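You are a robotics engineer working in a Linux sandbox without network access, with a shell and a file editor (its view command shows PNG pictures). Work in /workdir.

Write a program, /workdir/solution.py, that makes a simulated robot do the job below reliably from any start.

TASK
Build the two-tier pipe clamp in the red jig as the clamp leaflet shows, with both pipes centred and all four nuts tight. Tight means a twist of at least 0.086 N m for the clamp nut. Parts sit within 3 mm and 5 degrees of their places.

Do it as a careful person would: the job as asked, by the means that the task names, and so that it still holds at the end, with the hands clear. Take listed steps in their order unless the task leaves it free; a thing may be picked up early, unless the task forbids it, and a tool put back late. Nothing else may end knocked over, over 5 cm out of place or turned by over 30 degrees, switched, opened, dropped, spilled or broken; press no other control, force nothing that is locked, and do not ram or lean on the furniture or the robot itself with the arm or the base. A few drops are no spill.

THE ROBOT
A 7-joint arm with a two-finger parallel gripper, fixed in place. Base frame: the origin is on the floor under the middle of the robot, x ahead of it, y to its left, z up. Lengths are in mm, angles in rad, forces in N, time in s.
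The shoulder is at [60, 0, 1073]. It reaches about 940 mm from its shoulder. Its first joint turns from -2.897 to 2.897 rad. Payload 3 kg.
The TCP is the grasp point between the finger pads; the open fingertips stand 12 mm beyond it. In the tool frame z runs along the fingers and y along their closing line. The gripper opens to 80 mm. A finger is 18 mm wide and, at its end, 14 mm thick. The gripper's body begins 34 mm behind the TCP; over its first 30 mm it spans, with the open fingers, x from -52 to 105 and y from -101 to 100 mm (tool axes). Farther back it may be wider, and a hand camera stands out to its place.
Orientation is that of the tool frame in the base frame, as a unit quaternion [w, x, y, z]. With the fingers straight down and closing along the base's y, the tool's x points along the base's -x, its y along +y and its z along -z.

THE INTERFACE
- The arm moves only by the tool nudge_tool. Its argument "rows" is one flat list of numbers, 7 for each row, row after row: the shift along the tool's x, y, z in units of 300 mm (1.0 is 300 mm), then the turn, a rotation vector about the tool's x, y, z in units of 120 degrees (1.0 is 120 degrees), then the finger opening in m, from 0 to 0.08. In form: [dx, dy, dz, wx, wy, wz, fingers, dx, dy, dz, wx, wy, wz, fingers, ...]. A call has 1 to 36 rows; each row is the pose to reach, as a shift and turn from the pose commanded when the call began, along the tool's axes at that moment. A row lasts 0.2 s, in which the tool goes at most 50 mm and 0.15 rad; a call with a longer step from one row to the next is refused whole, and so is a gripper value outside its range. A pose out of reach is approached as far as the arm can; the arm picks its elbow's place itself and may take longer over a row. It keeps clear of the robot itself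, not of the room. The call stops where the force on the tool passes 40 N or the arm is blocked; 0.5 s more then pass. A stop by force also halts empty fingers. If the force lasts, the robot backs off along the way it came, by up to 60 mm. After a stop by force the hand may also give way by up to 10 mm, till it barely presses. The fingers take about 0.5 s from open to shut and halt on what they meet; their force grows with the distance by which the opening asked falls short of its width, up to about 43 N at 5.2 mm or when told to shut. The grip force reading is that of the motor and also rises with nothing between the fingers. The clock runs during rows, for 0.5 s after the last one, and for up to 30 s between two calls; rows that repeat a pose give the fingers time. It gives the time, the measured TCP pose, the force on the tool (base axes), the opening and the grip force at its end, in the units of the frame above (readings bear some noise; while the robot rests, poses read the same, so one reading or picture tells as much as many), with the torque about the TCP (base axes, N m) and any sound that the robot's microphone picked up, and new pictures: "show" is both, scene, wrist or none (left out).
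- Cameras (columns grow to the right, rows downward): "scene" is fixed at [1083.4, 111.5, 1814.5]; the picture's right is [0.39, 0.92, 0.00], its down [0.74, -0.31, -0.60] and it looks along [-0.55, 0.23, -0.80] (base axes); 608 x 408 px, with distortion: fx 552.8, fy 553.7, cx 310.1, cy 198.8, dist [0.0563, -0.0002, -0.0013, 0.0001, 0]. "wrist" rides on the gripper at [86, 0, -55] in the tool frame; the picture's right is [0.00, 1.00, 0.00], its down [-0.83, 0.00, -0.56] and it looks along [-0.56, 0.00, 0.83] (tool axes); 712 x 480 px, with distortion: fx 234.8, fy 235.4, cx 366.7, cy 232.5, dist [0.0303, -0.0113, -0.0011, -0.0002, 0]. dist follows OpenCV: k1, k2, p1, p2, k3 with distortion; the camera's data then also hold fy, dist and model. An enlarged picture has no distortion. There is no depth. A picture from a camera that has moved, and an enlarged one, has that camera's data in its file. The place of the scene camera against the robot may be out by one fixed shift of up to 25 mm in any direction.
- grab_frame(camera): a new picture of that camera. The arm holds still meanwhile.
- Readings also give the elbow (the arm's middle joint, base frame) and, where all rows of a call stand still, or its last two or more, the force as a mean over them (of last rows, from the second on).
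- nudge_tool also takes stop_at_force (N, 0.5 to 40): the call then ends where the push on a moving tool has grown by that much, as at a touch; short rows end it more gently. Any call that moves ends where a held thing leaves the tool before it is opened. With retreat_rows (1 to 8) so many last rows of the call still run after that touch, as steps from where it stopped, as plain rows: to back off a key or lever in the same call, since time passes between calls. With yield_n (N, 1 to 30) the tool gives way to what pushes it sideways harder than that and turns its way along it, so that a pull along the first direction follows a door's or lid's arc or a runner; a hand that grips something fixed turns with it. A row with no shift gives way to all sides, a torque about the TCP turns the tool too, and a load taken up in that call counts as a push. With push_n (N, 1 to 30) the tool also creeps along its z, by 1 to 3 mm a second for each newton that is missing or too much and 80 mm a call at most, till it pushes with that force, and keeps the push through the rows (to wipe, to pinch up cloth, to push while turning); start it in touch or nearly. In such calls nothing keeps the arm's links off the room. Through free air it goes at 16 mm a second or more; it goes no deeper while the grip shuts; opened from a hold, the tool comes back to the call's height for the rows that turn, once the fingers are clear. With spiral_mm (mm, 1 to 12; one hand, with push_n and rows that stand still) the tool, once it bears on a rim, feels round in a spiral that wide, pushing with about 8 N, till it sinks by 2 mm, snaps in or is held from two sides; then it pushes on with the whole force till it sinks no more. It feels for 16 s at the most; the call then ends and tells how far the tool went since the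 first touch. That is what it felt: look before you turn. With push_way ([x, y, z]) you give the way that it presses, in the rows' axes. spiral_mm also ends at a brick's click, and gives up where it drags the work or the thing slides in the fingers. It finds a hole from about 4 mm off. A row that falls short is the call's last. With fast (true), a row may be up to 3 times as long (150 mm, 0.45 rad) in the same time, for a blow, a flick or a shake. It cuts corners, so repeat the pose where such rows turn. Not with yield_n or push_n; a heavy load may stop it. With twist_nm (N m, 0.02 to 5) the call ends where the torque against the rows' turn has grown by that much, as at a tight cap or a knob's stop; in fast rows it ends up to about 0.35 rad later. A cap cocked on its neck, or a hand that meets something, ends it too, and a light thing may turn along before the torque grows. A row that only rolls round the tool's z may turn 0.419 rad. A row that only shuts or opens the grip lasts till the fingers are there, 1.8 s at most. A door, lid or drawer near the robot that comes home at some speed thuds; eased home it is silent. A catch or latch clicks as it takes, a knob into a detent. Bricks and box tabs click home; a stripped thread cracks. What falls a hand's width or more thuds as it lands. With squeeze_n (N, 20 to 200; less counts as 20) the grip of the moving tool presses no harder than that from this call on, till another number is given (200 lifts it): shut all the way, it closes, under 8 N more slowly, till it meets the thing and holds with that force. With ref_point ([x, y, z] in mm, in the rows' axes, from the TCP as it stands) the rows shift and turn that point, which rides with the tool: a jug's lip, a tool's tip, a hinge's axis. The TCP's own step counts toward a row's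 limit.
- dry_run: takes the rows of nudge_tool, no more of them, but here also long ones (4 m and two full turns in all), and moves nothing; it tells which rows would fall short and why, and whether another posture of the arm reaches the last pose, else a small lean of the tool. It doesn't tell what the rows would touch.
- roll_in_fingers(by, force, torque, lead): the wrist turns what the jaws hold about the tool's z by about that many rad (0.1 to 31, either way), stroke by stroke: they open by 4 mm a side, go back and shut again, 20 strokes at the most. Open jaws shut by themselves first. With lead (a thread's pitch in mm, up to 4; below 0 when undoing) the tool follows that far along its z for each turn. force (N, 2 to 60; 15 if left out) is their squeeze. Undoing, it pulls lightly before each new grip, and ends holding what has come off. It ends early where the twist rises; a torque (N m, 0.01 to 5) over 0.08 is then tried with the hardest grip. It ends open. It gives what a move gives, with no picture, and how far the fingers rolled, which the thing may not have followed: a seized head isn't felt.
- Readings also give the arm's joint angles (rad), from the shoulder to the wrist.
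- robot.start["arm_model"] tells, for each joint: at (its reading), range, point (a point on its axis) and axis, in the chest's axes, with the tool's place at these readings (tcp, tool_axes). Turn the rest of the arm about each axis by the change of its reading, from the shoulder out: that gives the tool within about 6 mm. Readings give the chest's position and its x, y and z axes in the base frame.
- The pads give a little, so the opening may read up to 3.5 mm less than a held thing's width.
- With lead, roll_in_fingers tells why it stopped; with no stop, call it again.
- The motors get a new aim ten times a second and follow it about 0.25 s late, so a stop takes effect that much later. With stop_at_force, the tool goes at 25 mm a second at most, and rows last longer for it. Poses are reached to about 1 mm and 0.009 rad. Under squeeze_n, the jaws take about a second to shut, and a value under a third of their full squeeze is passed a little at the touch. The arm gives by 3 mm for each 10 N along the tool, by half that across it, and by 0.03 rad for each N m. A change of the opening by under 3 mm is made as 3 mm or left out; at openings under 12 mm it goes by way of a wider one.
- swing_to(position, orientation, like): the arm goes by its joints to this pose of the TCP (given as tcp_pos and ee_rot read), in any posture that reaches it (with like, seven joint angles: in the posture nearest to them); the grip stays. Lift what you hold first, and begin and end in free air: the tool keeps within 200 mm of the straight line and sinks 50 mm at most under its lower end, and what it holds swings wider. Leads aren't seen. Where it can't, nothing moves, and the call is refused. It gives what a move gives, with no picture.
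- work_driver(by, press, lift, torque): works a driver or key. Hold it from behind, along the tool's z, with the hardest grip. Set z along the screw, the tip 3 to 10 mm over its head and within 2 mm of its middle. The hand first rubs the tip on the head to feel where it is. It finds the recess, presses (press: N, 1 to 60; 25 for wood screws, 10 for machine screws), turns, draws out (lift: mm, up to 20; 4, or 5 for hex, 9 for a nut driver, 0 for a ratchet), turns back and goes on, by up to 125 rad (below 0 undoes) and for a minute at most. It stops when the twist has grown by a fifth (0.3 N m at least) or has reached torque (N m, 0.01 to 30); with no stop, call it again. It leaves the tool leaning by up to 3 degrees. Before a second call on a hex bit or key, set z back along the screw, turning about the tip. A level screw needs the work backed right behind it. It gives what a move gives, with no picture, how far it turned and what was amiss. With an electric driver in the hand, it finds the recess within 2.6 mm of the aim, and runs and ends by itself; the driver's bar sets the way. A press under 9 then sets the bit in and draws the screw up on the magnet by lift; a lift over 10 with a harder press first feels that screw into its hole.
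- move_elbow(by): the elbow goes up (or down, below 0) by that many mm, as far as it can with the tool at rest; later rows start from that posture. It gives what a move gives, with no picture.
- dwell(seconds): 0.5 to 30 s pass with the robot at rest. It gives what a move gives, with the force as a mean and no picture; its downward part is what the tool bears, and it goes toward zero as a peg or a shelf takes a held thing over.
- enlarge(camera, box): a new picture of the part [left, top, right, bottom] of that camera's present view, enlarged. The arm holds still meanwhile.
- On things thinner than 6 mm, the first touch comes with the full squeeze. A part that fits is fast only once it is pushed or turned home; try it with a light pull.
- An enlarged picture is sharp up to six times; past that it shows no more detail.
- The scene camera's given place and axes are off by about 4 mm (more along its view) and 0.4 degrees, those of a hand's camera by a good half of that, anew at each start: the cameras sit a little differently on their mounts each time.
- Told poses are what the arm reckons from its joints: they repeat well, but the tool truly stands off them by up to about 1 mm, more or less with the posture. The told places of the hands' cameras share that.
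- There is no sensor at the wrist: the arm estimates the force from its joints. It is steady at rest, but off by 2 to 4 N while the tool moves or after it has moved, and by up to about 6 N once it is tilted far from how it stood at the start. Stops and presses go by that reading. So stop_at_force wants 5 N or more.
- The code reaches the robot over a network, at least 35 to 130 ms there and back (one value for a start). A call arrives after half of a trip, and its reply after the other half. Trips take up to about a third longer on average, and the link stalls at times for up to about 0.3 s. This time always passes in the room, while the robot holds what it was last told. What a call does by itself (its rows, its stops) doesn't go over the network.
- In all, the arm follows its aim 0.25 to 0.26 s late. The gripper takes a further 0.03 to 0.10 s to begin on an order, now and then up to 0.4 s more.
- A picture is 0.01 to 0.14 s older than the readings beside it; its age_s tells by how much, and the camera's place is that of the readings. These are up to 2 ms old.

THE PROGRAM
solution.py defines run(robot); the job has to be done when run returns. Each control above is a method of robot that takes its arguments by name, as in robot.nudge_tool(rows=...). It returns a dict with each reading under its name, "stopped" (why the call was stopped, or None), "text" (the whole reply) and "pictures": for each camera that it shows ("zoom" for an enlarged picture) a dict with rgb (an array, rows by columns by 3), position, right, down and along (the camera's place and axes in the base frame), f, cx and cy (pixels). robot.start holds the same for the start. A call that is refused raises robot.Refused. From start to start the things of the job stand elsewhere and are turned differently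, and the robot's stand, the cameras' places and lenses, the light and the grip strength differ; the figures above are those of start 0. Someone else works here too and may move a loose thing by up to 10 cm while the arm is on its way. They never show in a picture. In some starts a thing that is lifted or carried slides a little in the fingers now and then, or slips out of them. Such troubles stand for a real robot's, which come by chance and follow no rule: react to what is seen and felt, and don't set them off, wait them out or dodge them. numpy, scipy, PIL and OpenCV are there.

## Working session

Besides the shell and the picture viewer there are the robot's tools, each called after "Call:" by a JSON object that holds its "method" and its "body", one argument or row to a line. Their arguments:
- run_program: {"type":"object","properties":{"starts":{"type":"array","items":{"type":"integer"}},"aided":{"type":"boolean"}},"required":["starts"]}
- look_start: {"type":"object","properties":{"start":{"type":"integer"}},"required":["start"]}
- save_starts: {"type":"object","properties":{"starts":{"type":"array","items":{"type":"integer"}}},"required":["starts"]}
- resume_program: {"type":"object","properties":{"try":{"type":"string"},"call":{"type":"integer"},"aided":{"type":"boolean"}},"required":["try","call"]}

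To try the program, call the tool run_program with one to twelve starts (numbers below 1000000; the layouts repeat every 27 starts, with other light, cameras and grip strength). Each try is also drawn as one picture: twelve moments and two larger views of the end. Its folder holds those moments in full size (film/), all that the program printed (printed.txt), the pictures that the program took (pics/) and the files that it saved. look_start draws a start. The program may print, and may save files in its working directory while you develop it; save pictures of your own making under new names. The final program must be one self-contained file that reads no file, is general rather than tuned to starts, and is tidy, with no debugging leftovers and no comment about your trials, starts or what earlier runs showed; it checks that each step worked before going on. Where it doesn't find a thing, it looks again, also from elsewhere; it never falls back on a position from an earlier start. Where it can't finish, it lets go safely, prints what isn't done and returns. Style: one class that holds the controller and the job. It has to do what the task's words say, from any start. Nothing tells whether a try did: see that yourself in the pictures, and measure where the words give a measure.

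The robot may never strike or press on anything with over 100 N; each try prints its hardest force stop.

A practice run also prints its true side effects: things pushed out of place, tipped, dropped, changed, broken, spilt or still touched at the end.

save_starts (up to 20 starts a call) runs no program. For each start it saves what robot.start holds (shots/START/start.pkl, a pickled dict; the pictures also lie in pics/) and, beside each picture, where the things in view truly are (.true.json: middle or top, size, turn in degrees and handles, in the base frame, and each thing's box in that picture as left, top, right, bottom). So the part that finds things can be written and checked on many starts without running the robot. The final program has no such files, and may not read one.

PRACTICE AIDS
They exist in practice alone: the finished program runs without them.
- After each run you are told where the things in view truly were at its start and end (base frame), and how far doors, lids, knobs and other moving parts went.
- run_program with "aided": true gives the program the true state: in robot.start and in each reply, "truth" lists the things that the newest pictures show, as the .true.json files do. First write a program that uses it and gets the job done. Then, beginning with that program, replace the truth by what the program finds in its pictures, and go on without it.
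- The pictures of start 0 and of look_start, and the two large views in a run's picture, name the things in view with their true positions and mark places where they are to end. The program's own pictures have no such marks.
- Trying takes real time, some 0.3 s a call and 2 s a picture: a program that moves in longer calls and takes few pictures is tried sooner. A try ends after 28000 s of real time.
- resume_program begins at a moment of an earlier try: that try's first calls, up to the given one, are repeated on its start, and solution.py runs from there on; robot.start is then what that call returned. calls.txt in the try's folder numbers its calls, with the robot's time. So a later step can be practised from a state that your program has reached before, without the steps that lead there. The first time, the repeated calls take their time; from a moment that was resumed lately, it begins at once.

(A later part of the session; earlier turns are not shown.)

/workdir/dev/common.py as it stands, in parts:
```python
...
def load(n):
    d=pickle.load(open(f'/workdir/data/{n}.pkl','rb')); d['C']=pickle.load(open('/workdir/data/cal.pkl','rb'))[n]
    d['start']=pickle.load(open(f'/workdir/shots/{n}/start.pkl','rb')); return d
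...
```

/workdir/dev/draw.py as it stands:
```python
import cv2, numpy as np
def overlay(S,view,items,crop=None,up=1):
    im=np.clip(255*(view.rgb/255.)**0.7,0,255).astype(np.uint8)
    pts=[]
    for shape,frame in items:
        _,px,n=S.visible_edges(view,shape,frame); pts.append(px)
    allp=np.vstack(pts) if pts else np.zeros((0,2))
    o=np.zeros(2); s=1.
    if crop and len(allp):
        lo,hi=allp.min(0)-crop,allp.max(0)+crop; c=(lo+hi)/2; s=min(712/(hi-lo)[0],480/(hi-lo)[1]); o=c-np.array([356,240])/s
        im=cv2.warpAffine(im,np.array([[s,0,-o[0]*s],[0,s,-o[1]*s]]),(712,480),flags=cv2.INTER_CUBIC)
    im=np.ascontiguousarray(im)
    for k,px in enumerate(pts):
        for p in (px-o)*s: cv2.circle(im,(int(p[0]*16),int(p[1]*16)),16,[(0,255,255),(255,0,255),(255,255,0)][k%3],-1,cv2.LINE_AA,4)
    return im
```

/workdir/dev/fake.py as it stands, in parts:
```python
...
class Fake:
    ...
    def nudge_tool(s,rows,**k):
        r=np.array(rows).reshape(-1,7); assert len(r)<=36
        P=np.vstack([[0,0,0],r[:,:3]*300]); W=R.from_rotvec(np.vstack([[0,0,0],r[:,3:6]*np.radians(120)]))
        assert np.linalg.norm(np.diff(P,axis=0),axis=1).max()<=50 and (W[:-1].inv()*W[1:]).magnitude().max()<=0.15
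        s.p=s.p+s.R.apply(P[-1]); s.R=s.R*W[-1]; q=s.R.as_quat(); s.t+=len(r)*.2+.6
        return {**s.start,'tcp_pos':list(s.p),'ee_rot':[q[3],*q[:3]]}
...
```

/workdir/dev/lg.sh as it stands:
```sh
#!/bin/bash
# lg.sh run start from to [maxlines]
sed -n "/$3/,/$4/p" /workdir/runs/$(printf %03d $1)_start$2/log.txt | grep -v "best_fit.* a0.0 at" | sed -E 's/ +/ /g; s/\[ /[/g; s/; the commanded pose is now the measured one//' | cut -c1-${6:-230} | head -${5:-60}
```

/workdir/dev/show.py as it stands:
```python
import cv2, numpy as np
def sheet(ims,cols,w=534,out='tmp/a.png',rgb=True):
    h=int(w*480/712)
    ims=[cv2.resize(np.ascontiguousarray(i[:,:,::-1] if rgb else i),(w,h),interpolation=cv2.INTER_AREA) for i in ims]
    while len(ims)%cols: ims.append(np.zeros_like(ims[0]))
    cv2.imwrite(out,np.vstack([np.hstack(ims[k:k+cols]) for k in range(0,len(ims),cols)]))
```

Call:
{"method": "run_program", "body": {
  "starts": [54,55,56,57,60,61,63,64,67,68,72,79]
}}

```text
start 54: the program ran to its end; ended at 1181 s after 618 calls; force stops 0; side effects: none; picture: runs/019_start54/film.png
truly, at the start (base frame, mm): red clamp jig middle [347.0, 474.0, 760.0], turned 3.0 degrees; stud plate middle [342.0, 584.0, 807.0], turned 3.0 degrees; green half shell middle [218.0, 357.0, 759.0], turned 3.0 degrees; green half shell middle [167.0, 300.0, 758.0], turned 14.0 degrees; thick steel pipe middle [353.0, 359.0, 761.0], turned -88.0 degrees; green half shell middle [98.0, 351.0, 759.0], turned 3.0 degrees; green half shell middle [213.0, 462.0, 759.0], turned 3.0 degrees; gold spacer plate middle [488.0, 371.0, 759.0], turned 3.0 degrees; gold spacer plate middle [548.0, 374.0, 759.0], turned 3.0 degrees; black half shell middle [98.0, 450.0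, 757.0], turned 104.0 degrees; black half shell middle [6.0, 419.0, 748.0], turned -13.0 degrees; thin steel pipe middle [531.0, 594.0, 758.0], turned 93.0 degrees; black half shell middle [207.0, 567.0, 757.0], turned 3.0 degrees; black half shell middle [147.0, 564.0, 757.0], turned 3.0 degrees; silver cover plate middle [483.0, 471.0, 760.0], turned 3.0 degrees; silver cover plate middle [542.0, 474.0, 760.0], turned 3.0 degrees
truly, at the end (base frame, mm): red clamp jig middle [348.0, 474.0, 760.0], turned 3.0 degrees; stud plate middle [348.0, 474.0, 815.0], turned 2.0 degrees; green half shell middle [398.0, 475.0, 782.0], turned 2.0 degrees; green half shell middle [298.0, 471.0, 782.0], turned 2.0 degrees; thick steel pipe middle [348.0, 473.0, 791.0], turned -88.0 degrees; green half shell middle [299.0, 471.0, 802.0], turned 2.0 degrees; green half shell middle [398.0, 475.0, 802.0], turned 2.0 degrees; gold spacer plate middle [398.0, 476.0, 814.0], turned 1.0 degrees; gold spacer plate middle [298.0, 471.0, 814.0], turned 2.0 degrees; black half shell middle [397.0, 476.0, 824.0], turned 2.0 degrees; black half shell middle [298.0, 472.0, 824.0], turned 2.0 degrees; thin steel pipe middle [346.0, 474.0, 831.0], turned 92.0 degrees; black half shell middle [397.0, 476.0, 840.0], turned 2.0 degrees; black half shell middle [298.0, 472.0, 840.0], turned 2.0 degrees; silver cover plate middle [398.0, 476.0, 851.0], turned 3.0 degrees; silver cover plate middle [299.0, 471.0, 851.0], turned 2.0 degrees
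solution.py:1534: RuntimeWarning: invalid value encountered in arccos
  after('plan_grasp',lambda s,g,t,p,step: log(' grasp',p.shape.name,P(p.frame,s.board.frame),'grip',P(inverse(g.tool)@p.frame),'w',g.width,'awk %.1f strain %.1f lean %.2f cost %.1f wt %.1f cpu %.1f'%(awkwardness(p.shape,g),s.strain(g.tool),np.arccos(-g.tool[2,2]),g.cost,s.wrist_turn(g.tool),t)))
built 19 real 4301 ['4:the green half shell was no longer where it had been seen', '10:the thin pipe does not sit in its place', '10:the thin pipe does not sit in its place', '15:the nut was no longer where it had been seen', '15:the nut was no longer where it had been seen', '16:the nut could not be fitted as it was held', '17:the nut could not be fitted as it was held']

start 55: the program ran to its end; ended at 1042 s after 537 calls; force stops 0; side effects: none; picture: runs/019_start55/film.png
truly, at the start (base frame, mm): red clamp jig middle [574.0, 36.0, 760.0], turned -51.0 degrees; stud plate middle [660.0, 105.0, 807.0], turned -51.0 degrees; green half shell middle [398.0, 100.0, 759.0], turned -66.0 degrees; green half shell middle [337.0, 261.0, 750.0], turned -80.0 degrees; thick steel pipe middle [484.0, -35.0, 761.0], turned -142.0 degrees; green half shell middle [329.0, 167.0, 759.0], turned -51.0 degrees; green half shell middle [486.0, 139.0, 759.0], turned -51.0 degrees; gold spacer plate middle [573.0, -138.0, 759.0], turned -51.0 degrees; gold spacer plate middle [610.0, -185.0, 759.0], turned -51.0 degrees; black half shell middle [449.0, 186.0, 757.0], turned -51.0 degrees; black half shell middle [533.0, 422.0, 748.0], turned -1.0 degrees; thin steel pipe middle [779.0, -43.0, 758.0], turned 39.0 degrees; black half shell middle [568.0, 204.0, 757.0], turned -51.0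 degrees; black half shell middle [531.0, 251.0, 757.0], turned -51.0 degrees; silver cover plate middle [651.0, -75.0, 760.0], turned -51.0 degrees; silver cover plate middle [688.0, -122.0, 760.0], turned -51.0 degrees
truly, at the end (base frame, mm): red clamp jig middle [574.0, 36.0, 760.0], turned -52.0 degrees; stud plate middle [574.0, 36.0, 815.0], turned -52.0 degrees; green half shell middle [543.0, 75.0, 782.0], turned -52.0 degrees; green half shell middle [604.0, -4.0, 782.0], turned 128.0 degrees; thick steel pipe middle [573.0, 36.0, 791.0], turned -142.0 degrees; green half shell middle [604.0, -4.0, 802.0], turned -53.0 degrees; green half shell middle [543.0, 75.0, 802.0], turned -52.0 degrees; gold spacer plate middle [542.0, 75.0, 814.0], turned -52.0 degrees; gold spacer plate middle [605.0, -4.0, 814.0], turned -51.0 degrees; black half shell middle [543.0, 75.0, 824.0], turned -52.0 degrees; black half shell middle [605.0, -4.0, 824.0], turned -52.0 degrees; thin steel pipe middle [574.0, 36.0, 831.0], turned 38.0 degrees; black half shell middle [543.0, 75.0, 840.0], turned -52.0 degrees; black half shell middle [605.0, -3.0, 840.0], turned -52.0 degrees; silver cover plate middle [543.0, 74.0, 851.0], turned -52.0 degrees; silver cover plate middle [605.0, -4.0, 851.0], turned -52.0 degrees
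built 19 real 3659 []

start 56: the program ran to its end; ended at 1123 s after 576 calls; force stops 0; side effects: none; picture: runs/019_start56/film.png
truly, at the start (base frame, mm): red clamp jig middle [376.0, 488.0, 760.0], turned -1.0 degrees; stud plate middle [377.0, 598.0, 807.0], turned -1.0 degrees; green half shell middle [239.0, 379.0, 759.0], turned -1.0 degrees; green half shell middle [179.0, 380.0, 759.0], turned -1.0 degrees; thick steel pipe middle [374.0, 373.0, 761.0], turned -91.0 degrees; green half shell middle [119.0, 381.0, 759.0], turned -1.0 degrees; green half shell middle [241.0, 484.0, 759.0], turned -1.0 degrees; gold spacer plate middle [509.0, 376.0, 759.0], turned -1.0 degrees; gold spacer plate middle [569.0, 375.0, 759.0], turned -1.0 degrees; black half shell middle [181.0, 485.0, 757.0], turned -1.0 degrees; black half shell middle [123.0, 546.0, 757.0], turned -155.0 degrees; thin steel pipe middle [567.0, 595.0, 758.0], turned 89.0 degrees; black half shell middle [242.0, 589.0, 757.0], turned -1.0 degrees; black half shell middle [182.0, 590.0, 757.0], turned -1.0 degrees; silver cover plate middle [511.0, 476.0, 760.0], turned -1.0 degrees; silver cover plate middle [571.0, 475.0, 760.0], turned -1.0 degrees
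truly, at the end (base frame, mm): red clamp jig middle [376.0, 487.0, 760.0], turned -1.0 degrees; stud plate middle [377.0, 487.0, 815.0], turned -1.0 degrees; green half shell middle [327.0, 488.0, 782.0], turned -1.0 degrees; green half shell middle [426.0, 487.0, 782.0], turned -1.0 degrees; thick steel pipe middle [378.0, 488.0, 791.0], turned -91.0 degrees; green half shell middle [427.0, 486.0, 802.0], turned -1.0 degrees; green half shell middle [327.0, 488.0, 802.0], turned -1.0 degrees; gold spacer plate middle [327.0, 488.0, 814.0], turned 0.0 degrees; gold spacer plate middle [427.0, 485.0, 814.0], turned -1.0 degrees; black half shell middle [326.0, 488.0, 824.0], turned -1.0 degrees; black half shell middle [426.0, 486.0, 824.0], turned 179.0 degrees; thin steel pipe middle [376.0, 487.0, 831.0], turned -91.0 degrees; black half shell middle [326.0, 488.0, 840.0], turned -1.0 degrees; black half shell middle [426.0, 485.0, 840.0], turned -1.0 degrees; silver cover plate middle [326.0, 488.0, 851.0], turned -1.0 degrees; silver cover plate middle [426.0, 485.0, 851.0], turned -1.0 degrees
solution.py:1534: RuntimeWarning: invalid value encountered in arccos
  after('plan_grasp',lambda s,g,t,p,step: log(' grasp',p.shape.name,P(p.frame,s.board.frame),'grip',P(inverse(g.tool)@p.frame),'w',g.width,'awk %.1f strain %.1f lean %.2f cost %.1f wt %.1f cpu %.1f'%(awkwardness(p.shape,g),s.strain(g.tool),np.arccos(-g.tool[2,2]),g.cost,s.wrist_turn(g.tool),t)))
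built 19 real 4399 ['0:the stud plate does not sit in its place', '4:the green half shell was no longer where it had been seen', '15:the nut could not be fitted as it was held', '17:the nut could not be fitted as it was held']

start 57: the program ran to its end; ended at 1265 s after 640 calls; force stops 0; side effects: none; picture: runs/019_start57/film.png
truly, at the start (base frame, mm): red clamp jig middle [249.0, 650.0, 760.0], turned 6.0 degrees; stud plate middle [239.0, 760.0, 807.0], turned 6.0 degrees; green half shell middle [126.0, 537.0, 759.0], turned 6.0 degrees; green half shell middle [-55.0, 759.0, 759.0], turned -116.0 degrees; thick steel pipe middle [261.0, 536.0, 761.0], turned -85.0 degrees; green half shell middle [6.0, 516.0, 759.0], turned 6.0 degrees; green half shell middle [116.0, 632.0, 759.0], turned 6.0 degrees; gold spacer plate middle [394.0, 554.0, 759.0], turned 6.0 degrees; gold spacer plate middle [454.0, 560.0, 759.0], turned 6.0 degrees; black half shell middle [-10.0, 664.0, 757.0], turned 145.0 degrees; black half shell middle [-95.0, 470.0, 748.0], turned 8.0 degrees; thin steel pipe middle [428.0, 778.0, 758.0], turned 96.0 degrees; black half shell middle [105.0, 737.0, 757.0], turned 6.0 degrees; black half shell middle [46.0, 731.0, 757.0], turned 6.0 degrees; silver cover plate middle [385.0, 653.0, 760.0], turned 6.0 degrees; silver cover plate middle [445.0, 659.0, 760.0], turned 6.0 degrees
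truly, at the end (base frame, mm): red clamp jig middle [250.0, 650.0, 760.0], turned 5.0 degrees; stud plate middle [250.0, 650.0, 815.0], turned 5.0 degrees; green half shell middle [300.0, 655.0, 782.0], turned 4.0 degrees; green half shell middle [200.0, 647.0, 782.0], turned -176.0 degrees; thick steel pipe middle [252.0, 651.0, 791.0], turned 94.0 degrees; green half shell middle [200.0, 647.0, 802.0], turned 4.0 degrees; green half shell middle [299.0, 655.0, 802.0], turned 5.0 degrees; gold spacer plate middle [299.0, 655.0, 814.0], turned 4.0 degrees; gold spacer plate middle [200.0, 647.0, 814.0], turned 7.0 degrees; black half shell middle [300.0, 655.0, 824.0], turned 5.0 degrees; black half shell middle [200.0, 646.0, 824.0], turned 5.0 degrees; thin steel pipe middle [248.0, 651.0, 831.0], turned -85.0 degrees; black half shell middle [301.0, 655.0, 840.0], turned 5.0 degrees; black half shell middle [201.0, 646.0, 840.0], turned 5.0 degrees; silver cover plate middle [300.0, 654.0, 851.0], turned 5.0 degrees; silver cover plate middle [201.0, 647.0, 851.0], turned 5.0 degrees
solution.py:1534: RuntimeWarning: invalid value encountered in arccos
  after('plan_grasp',lambda s,g,t,p,step: log(' grasp',p.shape.name,P(p.frame,s.board.frame),'grip',P(inverse(g.tool)@p.frame),'w',g.width,'awk %.1f strain %.1f lean %.2f cost %.1f wt %.1f cpu %.1f'%(awkwardness(p.shape,g),s.strain(g.tool),np.arccos(-g.tool[2,2]),g.cost,s.wrist_turn(g.tool),t)))
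built 19 real 4770 ['10:stopped in row 1: the arm was blocked (forearm on something outside); ', '10:the thin pipe could not be fitted as it was held', '16:the nut could not be fitted as it was held', '17:the nut could not be fitted as it was held', '17:the nut could not be fitted as it was held', '18:the nut could not be fitted as it was held']

start 60: the program ran to its end; ended at 1083 s after 545 calls; force stops 0; side effects: none; picture: runs/019_start60/film.png
truly, at the start (base frame, mm): red clamp jig middle [450.0, 528.0, 760.0], turned -43.0 degrees; stud plate middle [525.0, 608.0, 807.0], turned -43.0 degrees; green half shell middle [222.0, 504.0, 755.0], turned 47.0 degrees; green half shell middle [262.0, 663.0, 759.0], turned 82.0 degrees; thick steel pipe middle [371.0, 444.0, 761.0], turned -134.0 degrees; green half shell middle [189.0, 622.0, 759.0], turned -43.0 degrees; green half shell middle [348.0, 616.0, 759.0], turned -43.0 degrees; gold spacer plate middle [473.0, 355.0, 759.0], turned -43.0 degrees; gold spacer plate middle [517.0, 314.0, 759.0], turned -43.0 degrees; black half shell middle [166.0, 737.0, 748.0], turned 106.0 degrees; black half shell middle [296.0, 781.0, 757.0], turned 86.0 degrees; thin steel pipe middle [664.0, 478.0, 758.0], turned 47.0 degrees; black half shell middle [420.0, 693.0, 757.0], turned -43.0 degrees; black half shell middle [376.0, 734.0, 757.0], turned -43.0 degrees; silver cover plate middle [542.0, 428.0, 760.0], turned -43.0 degrees; silver cover plate middle [585.0, 387.0, 760.0], turned -43.0 degrees
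truly, at the end (base frame, mm): red clamp jig middle [450.0, 527.0, 760.0], turned -43.0 degrees; stud plate middle [450.0, 526.0, 815.0], turned -43.0 degrees; green half shell middle [413.0, 562.0, 782.0], turned -43.0 degrees; green half shell middle [487.0, 492.0, 782.0], turned 137.0 degrees; thick steel pipe middle [451.0, 527.0, 791.0], turned 47.0 degrees; green half shell middle [487.0, 492.0, 802.0], turned -43.0 degrees; green half shell middle [414.0, 561.0, 802.0], turned -43.0 degrees; gold spacer plate middle [414.0, 560.0, 814.0], turned -43.0 degrees; gold spacer plate middle [487.0, 493.0, 814.0], turned -42.0 degrees; black half shell middle [486.0, 492.0, 824.0], turned 137.0 degrees; black half shell middle [414.0, 560.0, 824.0], turned 137.0 degrees; thin steel pipe middle [450.0, 526.0, 831.0], turned -134.0 degrees; black half shell middle [414.0, 560.0, 840.0], turned -44.0 degrees; black half shell middle [486.0, 492.0, 840.0], turned -43.0 degrees; silver cover plate middle [413.0, 560.0, 851.0], turned -42.0 degrees; silver cover plate middle [486.0, 492.0, 851.0], turned -43.0 degrees
solution.py:1534: RuntimeWarning: invalid value encountered in arccos
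  after('plan_grasp',lambda s,g,t,p,step: log(' grasp',p.shape.name,P(p.frame,s.board.frame),'grip',P(inverse(g.tool)@p.frame),'w',g.width,'awk %.1f strain %.1f lean %.2f cost %.1f wt %.1f cpu %.1f'%(awkwardness(p.shape,g),s.strain(g.tool),np.arccos(-g.tool[2,2]),g.cost,s.wrist_turn(g.tool),t)))
built 19 real 4196 ['10:the thin pipe does not sit in its place', '17:the nut could not be fitted as it was held', '18:the nut could not be fitted as it was held']

start 61: the program ran to its end; ended at 1038 s after 489 calls; force stops 0; side effects: none; picture: runs/019_start61/film.png
truly, at the start (base frame, mm): red clamp jig middle [201.0, 488.0, 760.0], turned 6.0 degrees; stud plate middle [190.0, 597.0, 807.0], turned 6.0 degrees; green half shell middle [76.0, 337.0, 759.0], turned -84.0 degrees; green half shell middle [-161.0, 359.0, 750.0], turned -61.0 degrees; thick steel pipe middle [213.0, 373.0, 761.0], turned -85.0 degrees; green half shell middle [-41.0, 352.0, 759.0], turned 6.0 degrees; green half shell middle [67.0, 469.0, 759.0], turned 6.0 degrees; gold spacer plate middle [347.0, 392.0, 759.0], turned 6.0 degrees; gold spacer plate middle [407.0, 398.0, 759.0], turned 6.0 degrees; black half shell middle [-66.0, 551.0, 757.0], turned -140.0 degrees; black half shell middle [-99.0, 451.0, 755.0], turned -94.0 degrees; thin steel pipe middle [379.0, 617.0, 758.0], turned 96.0 degrees; black half shell middle [57.0, 573.0, 757.0], turned 6.0 degrees; black half shell middle [-3.0, 567.0, 757.0], turned 6.0 degrees; silver cover plate middle [337.0, 492.0, 760.0], turned 6.0 degrees; silver cover plate middle [396.0, 498.0, 760.0], turned 6.0 degrees
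truly, at the end (base frame, mm): red clamp jig middle [202.0, 487.0, 760.0], turned 6.0 degrees; stud plate middle [201.0, 487.0, 815.0], turned 5.0 degrees; green half shell middle [252.0, 492.0, 782.0], turned -175.0 degrees; green half shell middle [151.0, 482.0, 782.0], turned 5.0 degrees; thick steel pipe middle [201.0, 487.0, 791.0], turned -84.0 degrees; green half shell middle [151.0, 483.0, 802.0], turned 5.0 degrees; green half shell middle [252.0, 492.0, 802.0], turned 5.0 degrees; gold spacer plate middle [251.0, 493.0, 814.0], turned 7.0 degrees; gold spacer plate middle [152.0, 483.0, 814.0], turned 5.0 degrees; black half shell middle [251.0, 493.0, 824.0], turned -174.0 degrees; black half shell middle [152.0, 483.0, 824.0], turned 6.0 degrees; thin steel pipe middle [202.0, 488.0, 831.0], turned 96.0 degrees; black half shell middle [252.0, 493.0, 840.0], turned 6.0 degrees; black half shell middle [152.0, 483.0, 840.0], turned 5.0 degrees; silver cover plate middle [250.0, 493.0, 851.0], turned 6.0 degrees; silver cover plate middle [152.0, 483.0, 851.0], turned 5.0 degrees
built 19 real 4221 []

start 63: the program ran to its end; ended at 137 s after 119 calls; force stops 0; side effects: wp low0 is still touched; picture: runs/019_start63/film.png
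truly, at the start (base frame, mm): red clamp jig middle [185.0, 471.0, 760.0], turned 6.0 degrees; stud plate middle [174.0, 581.0, 807.0], turned 6.0 degrees; green half shell middle [124.0, 295.0, 756.0], turned 98.0 degrees; green half shell middle [-126.0, 335.0, 750.0], turned -150.0 degrees; thick steel pipe middle [198.0, 357.0, 761.0], turned -84.0 degrees; green half shell middle [-56.0, 334.0, 759.0], turned 6.0 degrees; green half shell middle [52.0, 452.0, 759.0], turned 6.0 degrees; gold spacer plate middle [332.0, 377.0, 759.0], turned 6.0 degrees; gold spacer plate middle [391.0, 383.0, 759.0], turned 6.0 degrees; black half shell middle [9.0, 353.0, 757.0], turned 155.0 degrees; black half shell middle [-134.0, 474.0, 753.0], turned 119.0 degrees; thin steel pipe middle [362.0, 601.0, 758.0], turned 96.0 degrees; black half shell middle [40.0, 556.0, 757.0], turned 6.0 degrees; silver cover plate middle [321.0, 476.0, 760.0], turned 6.0 degrees; silver cover plate middle [380.0, 483.0, 760.0], turned 6.0 degrees; clamp nut middle [236.0, 286.0, 744.0], turned 49.0 degrees
truly, at the end (base frame, mm): red clamp jig middle [185.0, 471.0, 760.0], turned 6.0 degrees; stud plate middle [185.0, 471.0, 815.0], turned 6.0 degrees; green half shell middle [236.0, 476.0, 782.0], turned 6.0 degrees; green half shell middle [-126.0, 334.0, 751.0], turned -150.0 degrees; thick steel pipe middle [198.0, 357.0, 761.0], turned -84.0 degrees; green half shell middle [-56.0, 334.0, 759.0], turned 6.0 degrees; green half shell middle [52.0, 452.0, 759.0], turned 6.0 degrees; gold spacer plate middle [332.0, 377.0, 759.0], turned 6.0 degrees; gold spacer plate middle [391.0, 383.0, 759.0], turned 6.0 degrees; black half shell middle [9.0, 353.0, 757.0], turned 155.0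 degrees; black half shell middle [-134.0, 474.0, 753.0], turned 119.0 degrees; thin steel pipe middle [362.0, 601.0, 758.0], turned 96.0 degrees; black half shell middle [40.0, 556.0, 757.0], turned 6.0 degrees; black half shell middle [-19.0, 550.0, 757.0], turned 6.0 degrees; silver cover plate middle [321.0, 476.0, 760.0], turned 6.0 degrees; silver cover plate middle [380.0, 483.0, 760.0], turned 6.0 degrees
aborted
built 2 real 314 ['2:the arm fell short', '2:the arm fell short', '2:the arm fell short', '2:the arm fell short', '2:the arm fell short', '2:the arm fell short', '2:the arm fell short', '2:the arm fell short', '2:the arm fell short']

start 64: the program ran to its end; ended at 1241 s after 612 calls; force stops 0; side effects: none; picture: runs/019_start64/film.png
truly, at the start (base frame, mm): red clamp jig middle [331.0, 527.0, 760.0], turned -41.0 degrees; stud plate middle [404.0, 610.0, 807.0], turned -41.0 degrees; green half shell middle [157.0, 533.0, 759.0], turned -41.0 degrees; green half shell middle [139.0, 587.0, 759.0], turned 149.0 degrees; thick steel pipe middle [256.0, 440.0, 761.0], turned -132.0 degrees; green half shell middle [67.0, 612.0, 759.0], turned -41.0 degrees; green half shell middle [226.0, 612.0, 759.0], turned -41.0 degrees; gold spacer plate middle [361.0, 355.0, 759.0], turned -41.0 degrees; gold spacer plate middle [406.0, 316.0, 759.0], turned -41.0 degrees; black half shell middle [177.0, 805.0, 754.0], turned 132.0 degrees; black half shell middle [2.0, 681.0, 748.0], turned 139.0 degrees; thin steel pipe middle [547.0, 485.0, 758.0], turned 49.0 degrees; black half shell middle [295.0, 691.0, 757.0], turned -41.0 degrees; black half shell middle [250.0, 730.0, 757.0], turned -41.0 degrees; silver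 cover plate middle [426.0, 431.0, 760.0], turned -41.0 degrees; silver cover plate middle [472.0, 391.0, 760.0], turned -41.0 degrees
truly, at the end (base frame, mm): red clamp jig middle [332.0, 526.0, 760.0], turned -41.0 degrees; stud plate middle [332.0, 526.0, 815.0], turned -41.0 degrees; green half shell middle [293.0, 559.0, 782.0], turned -41.0 degrees; green half shell middle [369.0, 492.0, 782.0], turned 139.0 degrees; thick steel pipe middle [332.0, 525.0, 791.0], turned 49.0 degrees; green half shell middle [369.0, 492.0, 802.0], turned -41.0 degrees; green half shell middle [295.0, 558.0, 802.0], turned -41.0 degrees; gold spacer plate middle [294.0, 559.0, 814.0], turned -40.0 degrees; gold spacer plate middle [370.0, 493.0, 814.0], turned -41.0 degrees; black half shell middle [293.0, 559.0, 824.0], turned 139.0 degrees; black half shell middle [370.0, 493.0, 824.0], turned 139.0 degrees; thin steel pipe middle [332.0, 525.0, 831.0], turned -131.0 degrees; black half shell middle [294.0, 558.0, 840.0], turned -41.0 degrees; black half shell middle [370.0, 493.0, 840.0], turned -41.0 degrees; silver cover plate middle [294.0, 558.0, 851.0], turned -42.0 degrees; silver cover plate middle [370.0, 493.0, 851.0], turned -41.0 degrees
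solution.py:1534: RuntimeWarning: invalid value encountered in arccos
  after('plan_grasp',lambda s,g,t,p,step: log(' grasp',p.shape.name,P(p.frame,s.board.frame),'grip',P(inverse(g.tool)@p.frame),'w',g.width,'awk %.1f strain %.1f lean %.2f cost %.1f wt %.1f cpu %.1f'%(awkwardness(p.shape,g),s.strain(g.tool),np.arccos(-g.tool[2,2]),g.cost,s.wrist_turn(g.tool),t)))
built 19 real 4836 ['1:stopped in row 4: the held thing left the tool; the commanded pose is ', '8:the black half shell could not be fitted as it was held', '11:stopped in row 4: the held thing left the tool; the commanded pose is ', '15:the nut could not be fitted as it was held', '15:the nut could not be fitted as it was held', '17:the nut could not be fitted as it was held']

start 67: the program ran to its end; ended at 1053 s after 507 calls; force stops 0; side effects: none; picture: runs/019_start67/film.png
truly, at the start (base frame, mm): red clamp jig middle [416.0, 558.0, 760.0], turned -47.0 degrees; stud plate middle [497.0, 632.0, 807.0], turned -47.0 degrees; green half shell middle [225.0, 570.0, 759.0], turned -94.0 degrees; green half shell middle [93.0, 742.0, 750.0], turned -125.0 degrees; thick steel pipe middle [332.0, 480.0, 761.0], turned -138.0 degrees; green half shell middle [162.0, 670.0, 759.0], turned -47.0 degrees; green half shell middle [321.0, 653.0, 759.0], turned -47.0 degrees; gold spacer plate middle [427.0, 384.0, 759.0], turned -47.0 degrees; gold spacer plate middle [468.0, 340.0, 759.0], turned -47.0 degrees; black half shell middle [187.0, 802.0, 748.0], turned 113.0 degrees; black half shell middle [336.0, 837.0, 757.0], turned -16.0 degrees; thin steel pipe middle [626.0, 493.0, 758.0], turned 43.0 degrees; black half shell middle [398.0, 725.0, 757.0], turned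 -47.0 degrees; black half shell middle [357.0, 769.0, 757.0], turned -47.0 degrees; silver cover plate middle [500.0, 452.0, 760.0], turned -47.0 degrees; silver cover plate middle [541.0, 408.0, 760.0], turned -47.0 degrees
truly, at the end (base frame, mm): red clamp jig middle [416.0, 557.0, 760.0], turned -47.0 degrees; stud plate middle [416.0, 557.0, 815.0], turned -47.0 degrees; green half shell middle [382.0, 594.0, 782.0], turned -48.0 degrees; green half shell middle [449.0, 520.0, 782.0], turned 132.0 degrees; thick steel pipe middle [416.0, 557.0, 791.0], turned 42.0 degrees; green half shell middle [450.0, 520.0, 802.0], turned -48.0 degrees; green half shell middle [382.0, 594.0, 802.0], turned -48.0 degrees; gold spacer plate middle [381.0, 594.0, 814.0], turned -47.0 degrees; gold spacer plate middle [449.0, 520.0, 814.0], turned -47.0 degrees; black half shell middle [449.0, 520.0, 824.0], turned 132.0 degrees; black half shell middle [382.0, 594.0, 824.0], turned -48.0 degrees; thin steel pipe middle [416.0, 556.0, 831.0], turned 42.0 degrees; black half shell middle [382.0, 594.0, 840.0], turned -48.0 degrees; black half shell middle [449.0, 520.0, 840.0], turned -48.0 degrees; silver cover plate middle [382.0, 593.0, 851.0], turned -46.0 degrees; silver cover plate middle [449.0, 520.0, 851.0], turned -48.0 degrees
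built 19 real 4146 ['9:the arm fell short']

start 68: the program ran to its end; ended at 573 s after 401 calls; force stops 0; side effects: none; picture: runs/019_start68/film.png
truly, at the start (base frame, mm): red clamp jig middle [306.0, 437.0, 760.0], turned -4.0 degrees; stud plate middle [313.0, 547.0, 807.0], turned -4.0 degrees; green half shell middle [163.0, 337.0, 759.0], turned -4.0 degrees; green half shell middle [103.0, 341.0, 759.0], turned -4.0 degrees; thick steel pipe middle [298.0, 323.0, 761.0], turned -94.0 degrees; green half shell middle [44.0, 346.0, 759.0], turned -4.0 degrees; green half shell middle [171.0, 442.0, 759.0], turned -4.0 degrees; gold spacer plate middle [433.0, 318.0, 759.0], turned -4.0 degrees; gold spacer plate middle [492.0, 314.0, 759.0], turned -4.0 degrees; black half shell middle [37.0, 514.0, 757.0], turned -142.0 degrees; black half shell middle [-38.0, 402.0, 748.0], turned -27.0 degrees; thin steel pipe middle [503.0, 534.0, 758.0], turned 86.0 degrees; black half shell middle [178.0, 547.0, 757.0], turned -4.0 degrees; black half shell middle [118.0, 551.0, 757.0], turned -4.0 degrees; silver cover plate middle [440.0, 418.0, 760.0], turned -4.0 degrees; silver cover plate middle [499.0, 414.0, 760.0], turned -4.0 degrees
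truly, at the end (base frame, mm): red clamp jig middle [306.0, 437.0, 760.0], turned -4.0 degrees; stud plate middle [306.0, 438.0, 815.0], turned -4.0 degrees; green half shell middle [256.0, 442.0, 782.0], turned -4.0 degrees; green half shell middle [356.0, 435.0, 782.0], turned -4.0 degrees; thick steel pipe middle [306.0, 438.0, 792.0], turned 86.0 degrees; green half shell middle [356.0, 435.0, 802.0], turned -4.0 degrees; green half shell middle [256.0, 442.0, 802.0], turned -4.0 degrees; gold spacer plate middle [255.0, 442.0, 814.0], turned -4.0 degrees; gold spacer plate middle [355.0, 434.0, 814.0], turned -4.0 degrees; black half shell middle [256.0, 441.0, 824.0], turned 176.0 degrees; black half shell middle [356.0, 433.0, 824.0], turned 176.0 degrees; thin steel pipe middle [306.0, 437.0, 832.0], turned 86.0 degrees; black half shell middle [256.0, 441.0, 840.0], turned -4.0 degrees; black half shell middle [356.0, 433.0, 840.0], turned -4.0 degrees; silver cover plate middle [256.0, 441.0, 851.0], turned -4.0 degrees; silver cover plate middle [356.0, 434.0, 851.0], turned -4.0 degrees
aborted
built 15 real 1147 ['15:the hand cannot get at the nut', '15:the hand cannot get at the nut', '15:the hand cannot get at the nut', '15:the hand cannot get at the nut', '15:the hand cannot get at the nut', '15:the hand cannot get at the nut', '15:the hand cannot get at the nut', '15:the hand cannot get at the nut', '15:the hand cannot get at the nut']

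start 72: the program ran to its end; ended at 1144 s after 589 calls; force stops 0; side effects: none; picture: runs/019_start72/film.png
truly, at the start (base frame, mm): red clamp jig middle [376.0, 610.0, 760.0], turned -1.0 degrees; stud plate middle [379.0, 720.0, 807.0], turned -1.0 degrees; green half shell middle [238.0, 503.0, 759.0], turned -1.0 degrees; green half shell middle [14.0, 519.0, 750.0], turned 54.0 degrees; thick steel pipe middle [373.0, 495.0, 761.0], turned -92.0 degrees; green half shell middle [118.0, 506.0, 759.0], turned -1.0 degrees; green half shell middle [241.0, 608.0, 759.0], turned -1.0 degrees; gold spacer plate middle [508.0, 496.0, 759.0], turned -1.0 degrees; gold spacer plate middle [568.0, 495.0, 759.0], turned -1.0 degrees; black half shell middle [101.0, 739.0, 757.0], turned -44.0 degrees; black half shell middle [165.0, 595.0, 757.0], turned -160.0 degrees; thin steel pipe middle [569.0, 715.0, 758.0], turned 89.0 degrees; black half shell middle [244.0, 713.0, 757.0], turned -1.0 degrees; black half shell middle [184.0, 715.0, 757.0], turned -1.0 degrees; silver cover plate middle [511.0, 596.0, 760.0], turned -1.0 degrees; silver cover plate middle [571.0, 595.0, 760.0], turned -1.0 degrees
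truly, at the end (base frame, mm): red clamp jig middle [377.0, 609.0, 760.0], turned -2.0 degrees; stud plate middle [376.0, 609.0, 815.0], turned -2.0 degrees; green half shell middle [327.0, 611.0, 782.0], turned -2.0 degrees; green half shell middle [426.0, 607.0, 782.0], turned -2.0 degrees; thick steel pipe middle [376.0, 609.0, 791.0], turned 88.0 degrees; green half shell middle [426.0, 607.0, 802.0], turned -2.0 degrees; green half shell middle [326.0, 611.0, 802.0], turned -2.0 degrees; gold spacer plate middle [326.0, 611.0, 814.0], turned -1.0 degrees; gold spacer plate middle [427.0, 607.0, 814.0], turned -2.0 degrees; black half shell middle [426.0, 607.0, 824.0], turned 178.0 degrees; black half shell middle [327.0, 611.0, 824.0], turned 178.0 degrees; thin steel pipe middle [375.0, 609.0, 831.0], turned 88.0 degrees; black half shell middle [327.0, 611.0, 840.0], turned -2.0 degrees; black half shell middle [426.0, 607.0, 840.0], turned -2.0 degrees; silver cover plate middle [326.0, 610.0, 851.0], turned -2.0 degrees; silver cover plate middle [426.0, 607.0, 851.0], turned -2.0 degrees
built 19 real 4496 ['7:stopped in row 4: the held thing left the tool; the commanded pose is ', '10:stopped in row 1: the arm was blocked; the commanded pose is now the m', '10:the thin pipe could not be fitted as it was held', '14:stopped in row 4: the held thing left the tool; the commanded pose is ', '18:the nut could not be fitted as it was held']

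start 79: the program ran to its end; ended at 1114 s after 568 calls; force stops 0; side effects: none; picture: runs/019_start79/film.png
truly, at the start (base frame, mm): red clamp jig middle [263.0, 610.0, 760.0], turned 6.0 degrees; stud plate middle [252.0, 719.0, 807.0], turned 6.0 degrees; green half shell middle [139.0, 487.0, 759.0], turned 6.0 degrees; green half shell middle [-33.0, 713.0, 759.0], turned -88.0 degrees; thick steel pipe middle [274.0, 495.0, 761.0], turned -85.0 degrees; green half shell middle [20.0, 475.0, 759.0], turned 6.0 degrees; green half shell middle [129.0, 591.0, 759.0], turned 6.0 degrees; gold spacer plate middle [408.0, 514.0, 759.0], turned 6.0 degrees; gold spacer plate middle [468.0, 520.0, 759.0], turned 6.0 degrees; black half shell middle [69.0, 585.0, 757.0], turned 6.0 degrees; black half shell middle [-16.0, 635.0, 757.0], turned -65.0 degrees; thin steel pipe middle [441.0, 738.0, 758.0], turned 96.0 degrees; black half shell middle [118.0, 696.0, 757.0], turned 6.0 degrees; black half shell middle [59.0, 690.0, 757.0], turned 6.0 degrees; silver cover plate middle [398.0, 613.0, 760.0], turned 6.0 degrees; silver cover plate middle [458.0, 619.0, 760.0], turned 6.0 degrees
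truly, at the end (base frame, mm): red clamp jig middle [263.0, 609.0, 760.0], turned 6.0 degrees; stud plate middle [263.0, 609.0, 815.0], turned -175.0 degrees; green half shell middle [313.0, 613.0, 782.0], turned 5.0 degrees; green half shell middle [213.0, 604.0, 782.0], turned 5.0 degrees; thick steel pipe middle [263.0, 608.0, 791.0], turned -85.0 degrees; green half shell middle [213.0, 603.0, 802.0], turned 5.0 degrees; green half shell middle [313.0, 613.0, 802.0], turned 5.0 degrees; gold spacer plate middle [313.0, 614.0, 814.0], turned 5.0 degrees; gold spacer plate middle [213.0, 604.0, 814.0], turned 6.0 degrees; black half shell middle [313.0, 613.0, 824.0], turned 5.0 degrees; black half shell middle [214.0, 604.0, 824.0], turned 5.0 degrees; thin steel pipe middle [262.0, 609.0, 831.0], turned -84.0 degrees; black half shell middle [314.0, 614.0, 840.0], turned 5.0 degrees; black half shell middle [214.0, 604.0, 840.0], turned 6.0 degrees; silver cover plate middle [314.0, 613.0, 851.0], turned 6.0 degrees; silver cover plate middle [214.0, 604.0, 851.0], turned 5.0 degrees
built 19 real 4721 ['0:the stud plate did not go in', '15:the nut could not be fitted as it was held', '16:the nut could not be fitted as it was held', '17:the nut could not be fitted as it was held']
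```

```bash
cd /workdir/dev; ./lg.sh 19 63 "DONE 2 " "ABORT" 14 260; tail -5 ../runs/019_start63/calls.txt | cut -c1-300; echo; ./lg.sh 19 57 "DONE 10 " "DONE 11 " 12 300; echo; ./lg.sh 19 72 "DONE 10 " "DONE 11 " 9 300; echo;  ./lg.sh 19 67 "DONE 9 " "DONE 10 " 9 260
```

```text
 111.6 DONE 2 green half shell cpu 1.3 real 282
 111.6 grasp green half shell [-323. -101.8 5.6] y24.2 t0.0 grip [-6. 0. 6.] y180.0 t180.0 w 70 awk 0.6 strain 0.2 lean 0.00 cost 2.3 wt -2.3 cpu 0.1
 117.7 v50 settle green half shell m0.89 d [0.1 0.2 -0.7] a0.1 at [-125.5 334.1 749.1] y30.5 t0.0
 117.7 grasp green half shell [-322.9 -101.6 4.8] y24.3 t0.0 grip [-6. 0. 6.] y180.0 t180.0 w 70 awk 0.6 strain 0.2 lean 0.00 cost 1.6 wt -2.3 cpu 0.1
 122.2 felt short 0.8 F [-1.2, 0.6, 0.3]
 124.5 SETBACK RuntimeError('the arm fell short')
 126.1 SETBACK RuntimeError('the arm fell short')
 127.7 SETBACK RuntimeError('the arm fell short')
 129.3 SETBACK RuntimeError('the arm fell short')
 130.9 SETBACK RuntimeError('the arm fell short')
 132.5 SETBACK RuntimeError('the arm fell short')
 134.1 SETBACK RuntimeError('the arm fell short')
 135.7 SETBACK RuntimeError('the arm fell short')
 137.3 SETBACK RuntimeError('the arm fell short')
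115 134.1 s nudge_tool
116 134.8 s nudge_tool
117 135.7 s nudge_tool
118 136.4 s nudge_tool
119 137.3 s nudge_tool

 322.3 DONE 10 black half shell cpu 2.0 real 735
 322.3 grasp thin pipe [188.8 111.8 13.1] y0.0 t0.0 grip [24.7 2. 25.5] y3.8 t148.5 w 18 awk 7.1 strain 1.6 lean 0.55 cost 27.5 wt 1.3 cpu 5.5
 336.4 v115 settle thin pipe m0.85 d [0.1 -0.1 -1.3] a0.0 at [428.1 778.3 755.4] y5.6 t0.0
 336.4 grasp thin pipe [188.8 111.7 11.9] y0.0 t0.0 grip [23.6 2.5 26. ] y4.9 t147.6 w 18 awk 7.4 strain 1.6 lean 0.57 cost 26.5 wt 1.3 cpu 4.7
 336.4 call nudge_tool {} -> stopped in row 1: the arm was blocked (forearm on something outside); t 342.8 tcp [383.8, 770.7, 784.3] F [0.8, 1.1, 0.2] T [-0.19, 0.01, 0.0] gap 27.8 q7 -1.641
 342.8 SETBACK RuntimeError('stopped in row 1: the arm was blocked (forearm on something outside)')
 344.6 grasp thin pipe [188.8 111.7 11.9] y0.0 t0.0 grip [23.8 2.6 25.7] y4.9 t148.3 w 18 awk 7.4 strain 1.6 lean 0.55 cost 34.5 wt 1.3 cpu 4.8
 351.8 v116 settle thin pipe m0.85 d [-0. -0. 0.6] a0.0 at [428.1 778.3 756.1] y5.6 t0.0
 351.8 grasp thin pipe [188.8 111.7 12.5] y0.1 t0.0 grip [25.8 3.6 21.6] y6.5 t155.1 w 18 awk 11.2 strain 1.6 lean 0.44 cost 31.2 wt 1.4 cpu 5.2
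 362.6 felt short 0.9 F [-0.8, 0.2, 1.7]
 365.1 taken gap 17.4 q [1.1 1.1 0.1 0.9 -0.5 0.9 -1.9]
 365.1 v117 fit thin pipe m0.73 d [-0.9 -0.4 1.1] a0.2 at [26.2 -0.4 23.2] y-0.2 t151.5

 338.1 DONE 10 black half shell cpu 1.7 real 719
 338.1 grasp thin pipe [190. 109.3 12.9] y-0.1 t0.0 grip [24.3 8.2 23.1] y15.1 t150.5 w 18 awk 12.4 strain 1.6 lean 0.51 cost 35.6 wt 1.6 cpu 4.9
 351.6 v119 settle thin pipe m0.83 d [-0.5 -0.4 -0.5] a0.1 at [568.8 715. 756.7] y-1.5 t0.0
 351.6 v119 best_fit thin pipe m0.84 d [0.8 -0.1 -1.2] a0.1 at [568.7 715. 756.7] y-1.5 t0.0
 351.6 grasp thin pipe [189.5 108.8 12.4] y-0.1 t0.0 grip [24.1 8.5 23.4] y15.7 t150.4 w 18 awk 12.8 strain 1.6 lean 0.52 cost 34.5 wt 1.6 cpu 5.0
 351.6 call nudge_tool {} -> stopped in row 1: the arm was blocked; the commanded pose is now the m t 358.4 tcp [527.3, 709.1, 783.3] F [-1.2, 0.3, -0.7] T [-0.04, -0.05, -0.08] gap 27.8 q7 -1.916
 358.4 SETBACK RuntimeError('stopped in row 1: the arm was blocked')
 360.2 grasp thin pipe [189.5 108.8 12.4] y-0.1 t0.0 grip [25.9 4.2 23.2] y7.5 t153.4 w 18 awk 19.6 strain 1.6 lean 0.46 cost 42.7 wt 1.4 cpu 5.1
 367.9 v120 settle thin pipe m0.80 d [0.1 0.2 -0. ] a0.1 at [568.8 715.1 756.7] y-1.4 t0.0

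 294.2 DONE 9 black half shell cpu 1.7 real 747
 294.2 grasp black half shell [-335.6 -0.6 3.7] y159.5 t0.0 grip [1.7 -0. 8.3] y180.0 t168.5 w 70 awk 1.6 strain 0.7 lean 0.20 cost 3.9 wt -0.2 cpu 0.1
 299.5 SETBACK RuntimeError('the arm fell short')
 301.2 grasp black half shell [-335.6 -0.6 3.7] y159.5 t0.0 grip [4.1 0. 9.7] y180.0 t157.1 w 70 awk 3.1 strain 0.0 lean 0.40 cost 6.5 wt -0.2 cpu 0.2
 304.1 v97 settle black half shell m0.86 d [-0.4 0.9 -0.3] a0.1 at [186.6 802.2 748.3] y113.0 t0.0
 304.1 grasp black half shell [-336.5 -0.2 3.5] y159.6 t0.0 grip [4.1 0. 9.7] y180.0 t157.1 w 70 awk 3.1 strain 0.0 lean 0.40 cost 6.6 wt -0.2 cpu 0.2
 309.6 felt short 0.0 F [0.1, -1.0, 0.7]
 312.5 taken gap 69.1 q [1.4 0.9 -0.1 1.3 0.4 0.7 -0.8]
 312.5 v98 fit black half shell m0.80 d [-0.6 0.5 -0.4] a0.3 at [2.9 0.5 9.2] y-179.8 t157.3
```

View /workdir/runs/019_start63/film.png

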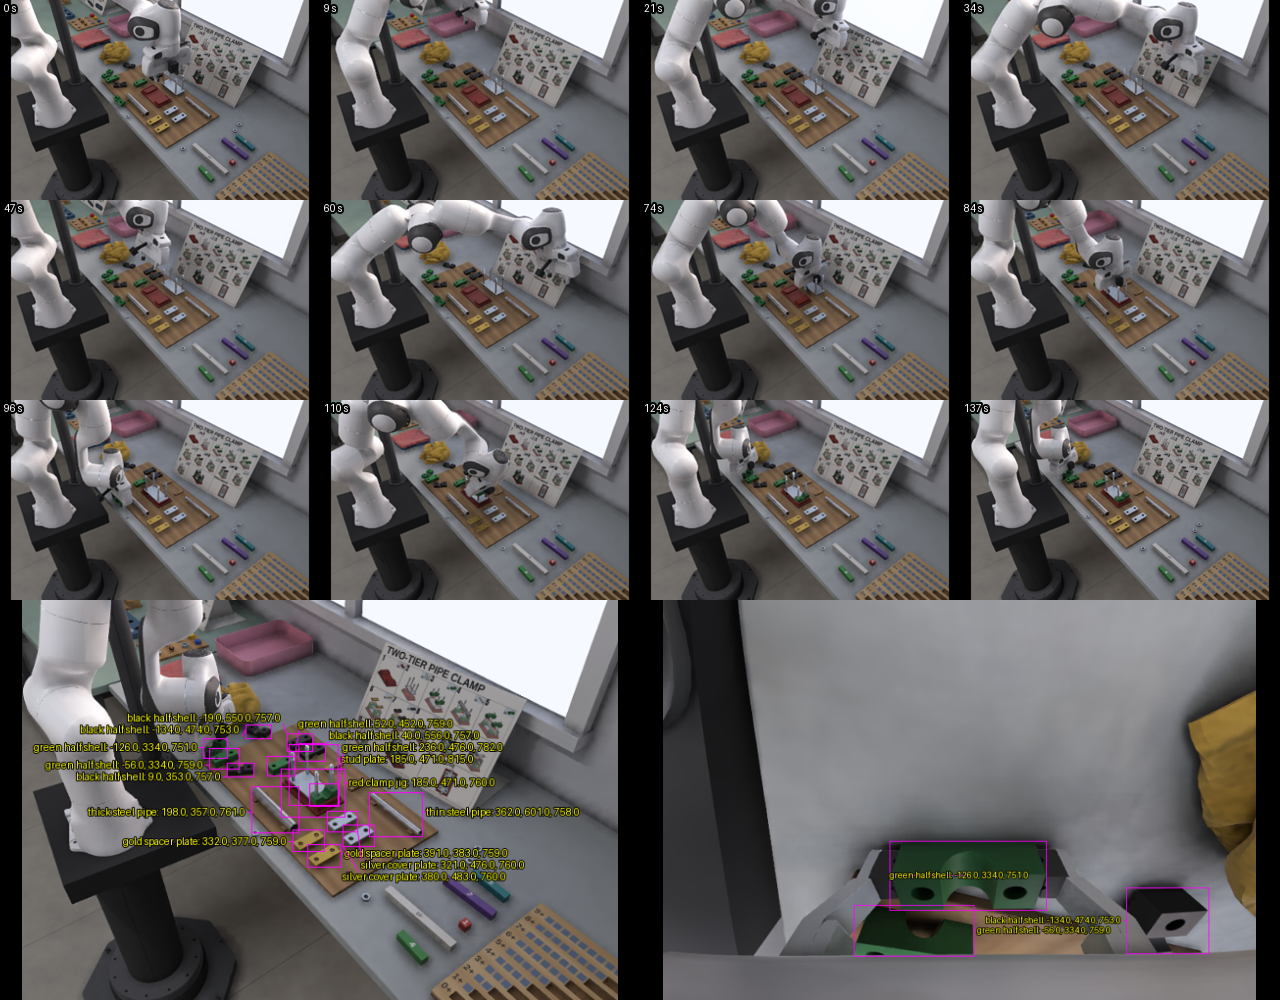

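```bash
cd /workdir/dev && python3 -c "
from common import *
s=load(0)['start']
for k,v in s['arm_model'].items(): print(k,np.round(v,3).tolist() if not isinstance(v,str) else v)
"; grep -h "dry" -r ../dev/exp*.py | head -3; grep -h -i "would\|short" ../runs/00*/printed.txt | head -5 | cut -c1-400
```

```text
at [0.564, -0.273, 0.003, 2.52, 0.001, 0.894, 0.566]
range [[-2.862, 2.862], [-1.728, 1.728], [-2.862, 2.862], [0.105, 3.037], [-2.862, 2.862], [-0.576, 3.124], [-3.648, 2.077]]
point [[60.0, 0.0, 0.0], [60.0, 0.0, 0.0], [-11.9, -45.5, 304.3], [55.1, -2.8, 326.5], [351.2, 185.7, 150.4], [351.2, 185.7, 150.4], [425.5, 233.0, 43.4]]
axis [[0.0, 0.0, 1.0], [-0.535, 0.845, 0.0], [-0.228, -0.144, 0.963], [-0.537, 0.843, -0.001], [0.658, 0.419, -0.626], [-0.537, 0.844, -0.0], [0.0, -0.0, -1.0]]Traceback (most recent call last):
  File "<string>", line 4, in <module>
    for k,v in s['arm_model'].items(): print(k,np.round(v,3).tolist() if not isinstance(v,str) else v)
                                               ~~~~~~~~^^^^^
    return _wrapfunc(a, 'round', decimals=decimals, out=out)
    return _wrapit(obj, method, *args, **kwds)
    result = getattr(arr, method)(*args, **kwds)
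numpy._core._exceptions._UFuncOutputCastingError: Cannot cast ufunc 'multiply' output from dtype('float64') to dtype('bool') with casting rule 'same_kind'
```

```bash
cd /workdir && sed -n 95,103p runs/019_start63/calls.txt; cat > solution.py <<'E'
import numpy as np
def run(robot):
    s=robot.start; print(s['joint angles'],s['tcp_pos'],s['elbow'],s['finger_gap'])
    rows=[0,0,-12/300,0,0,0,0, 0,0,-50/300,0,0,0,0, 0,0,-90/300,0,0,0,0, 0,0,-130/300,0,0,0,0]
    r=robot.dry_run(rows=rows); print({k:v for k,v in r.items() if k!='pictures'})
    r=robot.nudge_tool(rows=rows); print(r['text'])
    r=robot.dry_run(rows=[0,0,-0.1,0,0,0,0]); print(r['text'])
    r=robot.dry_run(rows=[0,0,0,0,0,0,0]); print(r['text'])
    r=robot.dry_run(rows=[0,0,0,0,0,0,0,0,3,-0.1,0,0,0,0]); print(r['text'])
    r=robot.move_elbow(by=100); print(r['text'])
E
```

```text
95 113.2 s nudge_tool
96 117.7 s nudge_tool
97 117.8 s enlarge
98 119.2 s nudge_tool
99 120.0 s nudge_tool
100 120.8 s nudge_tool
101 122.2 s nudge_tool
102 123.7 s nudge_tool
103 124.5 s nudge_tool
```

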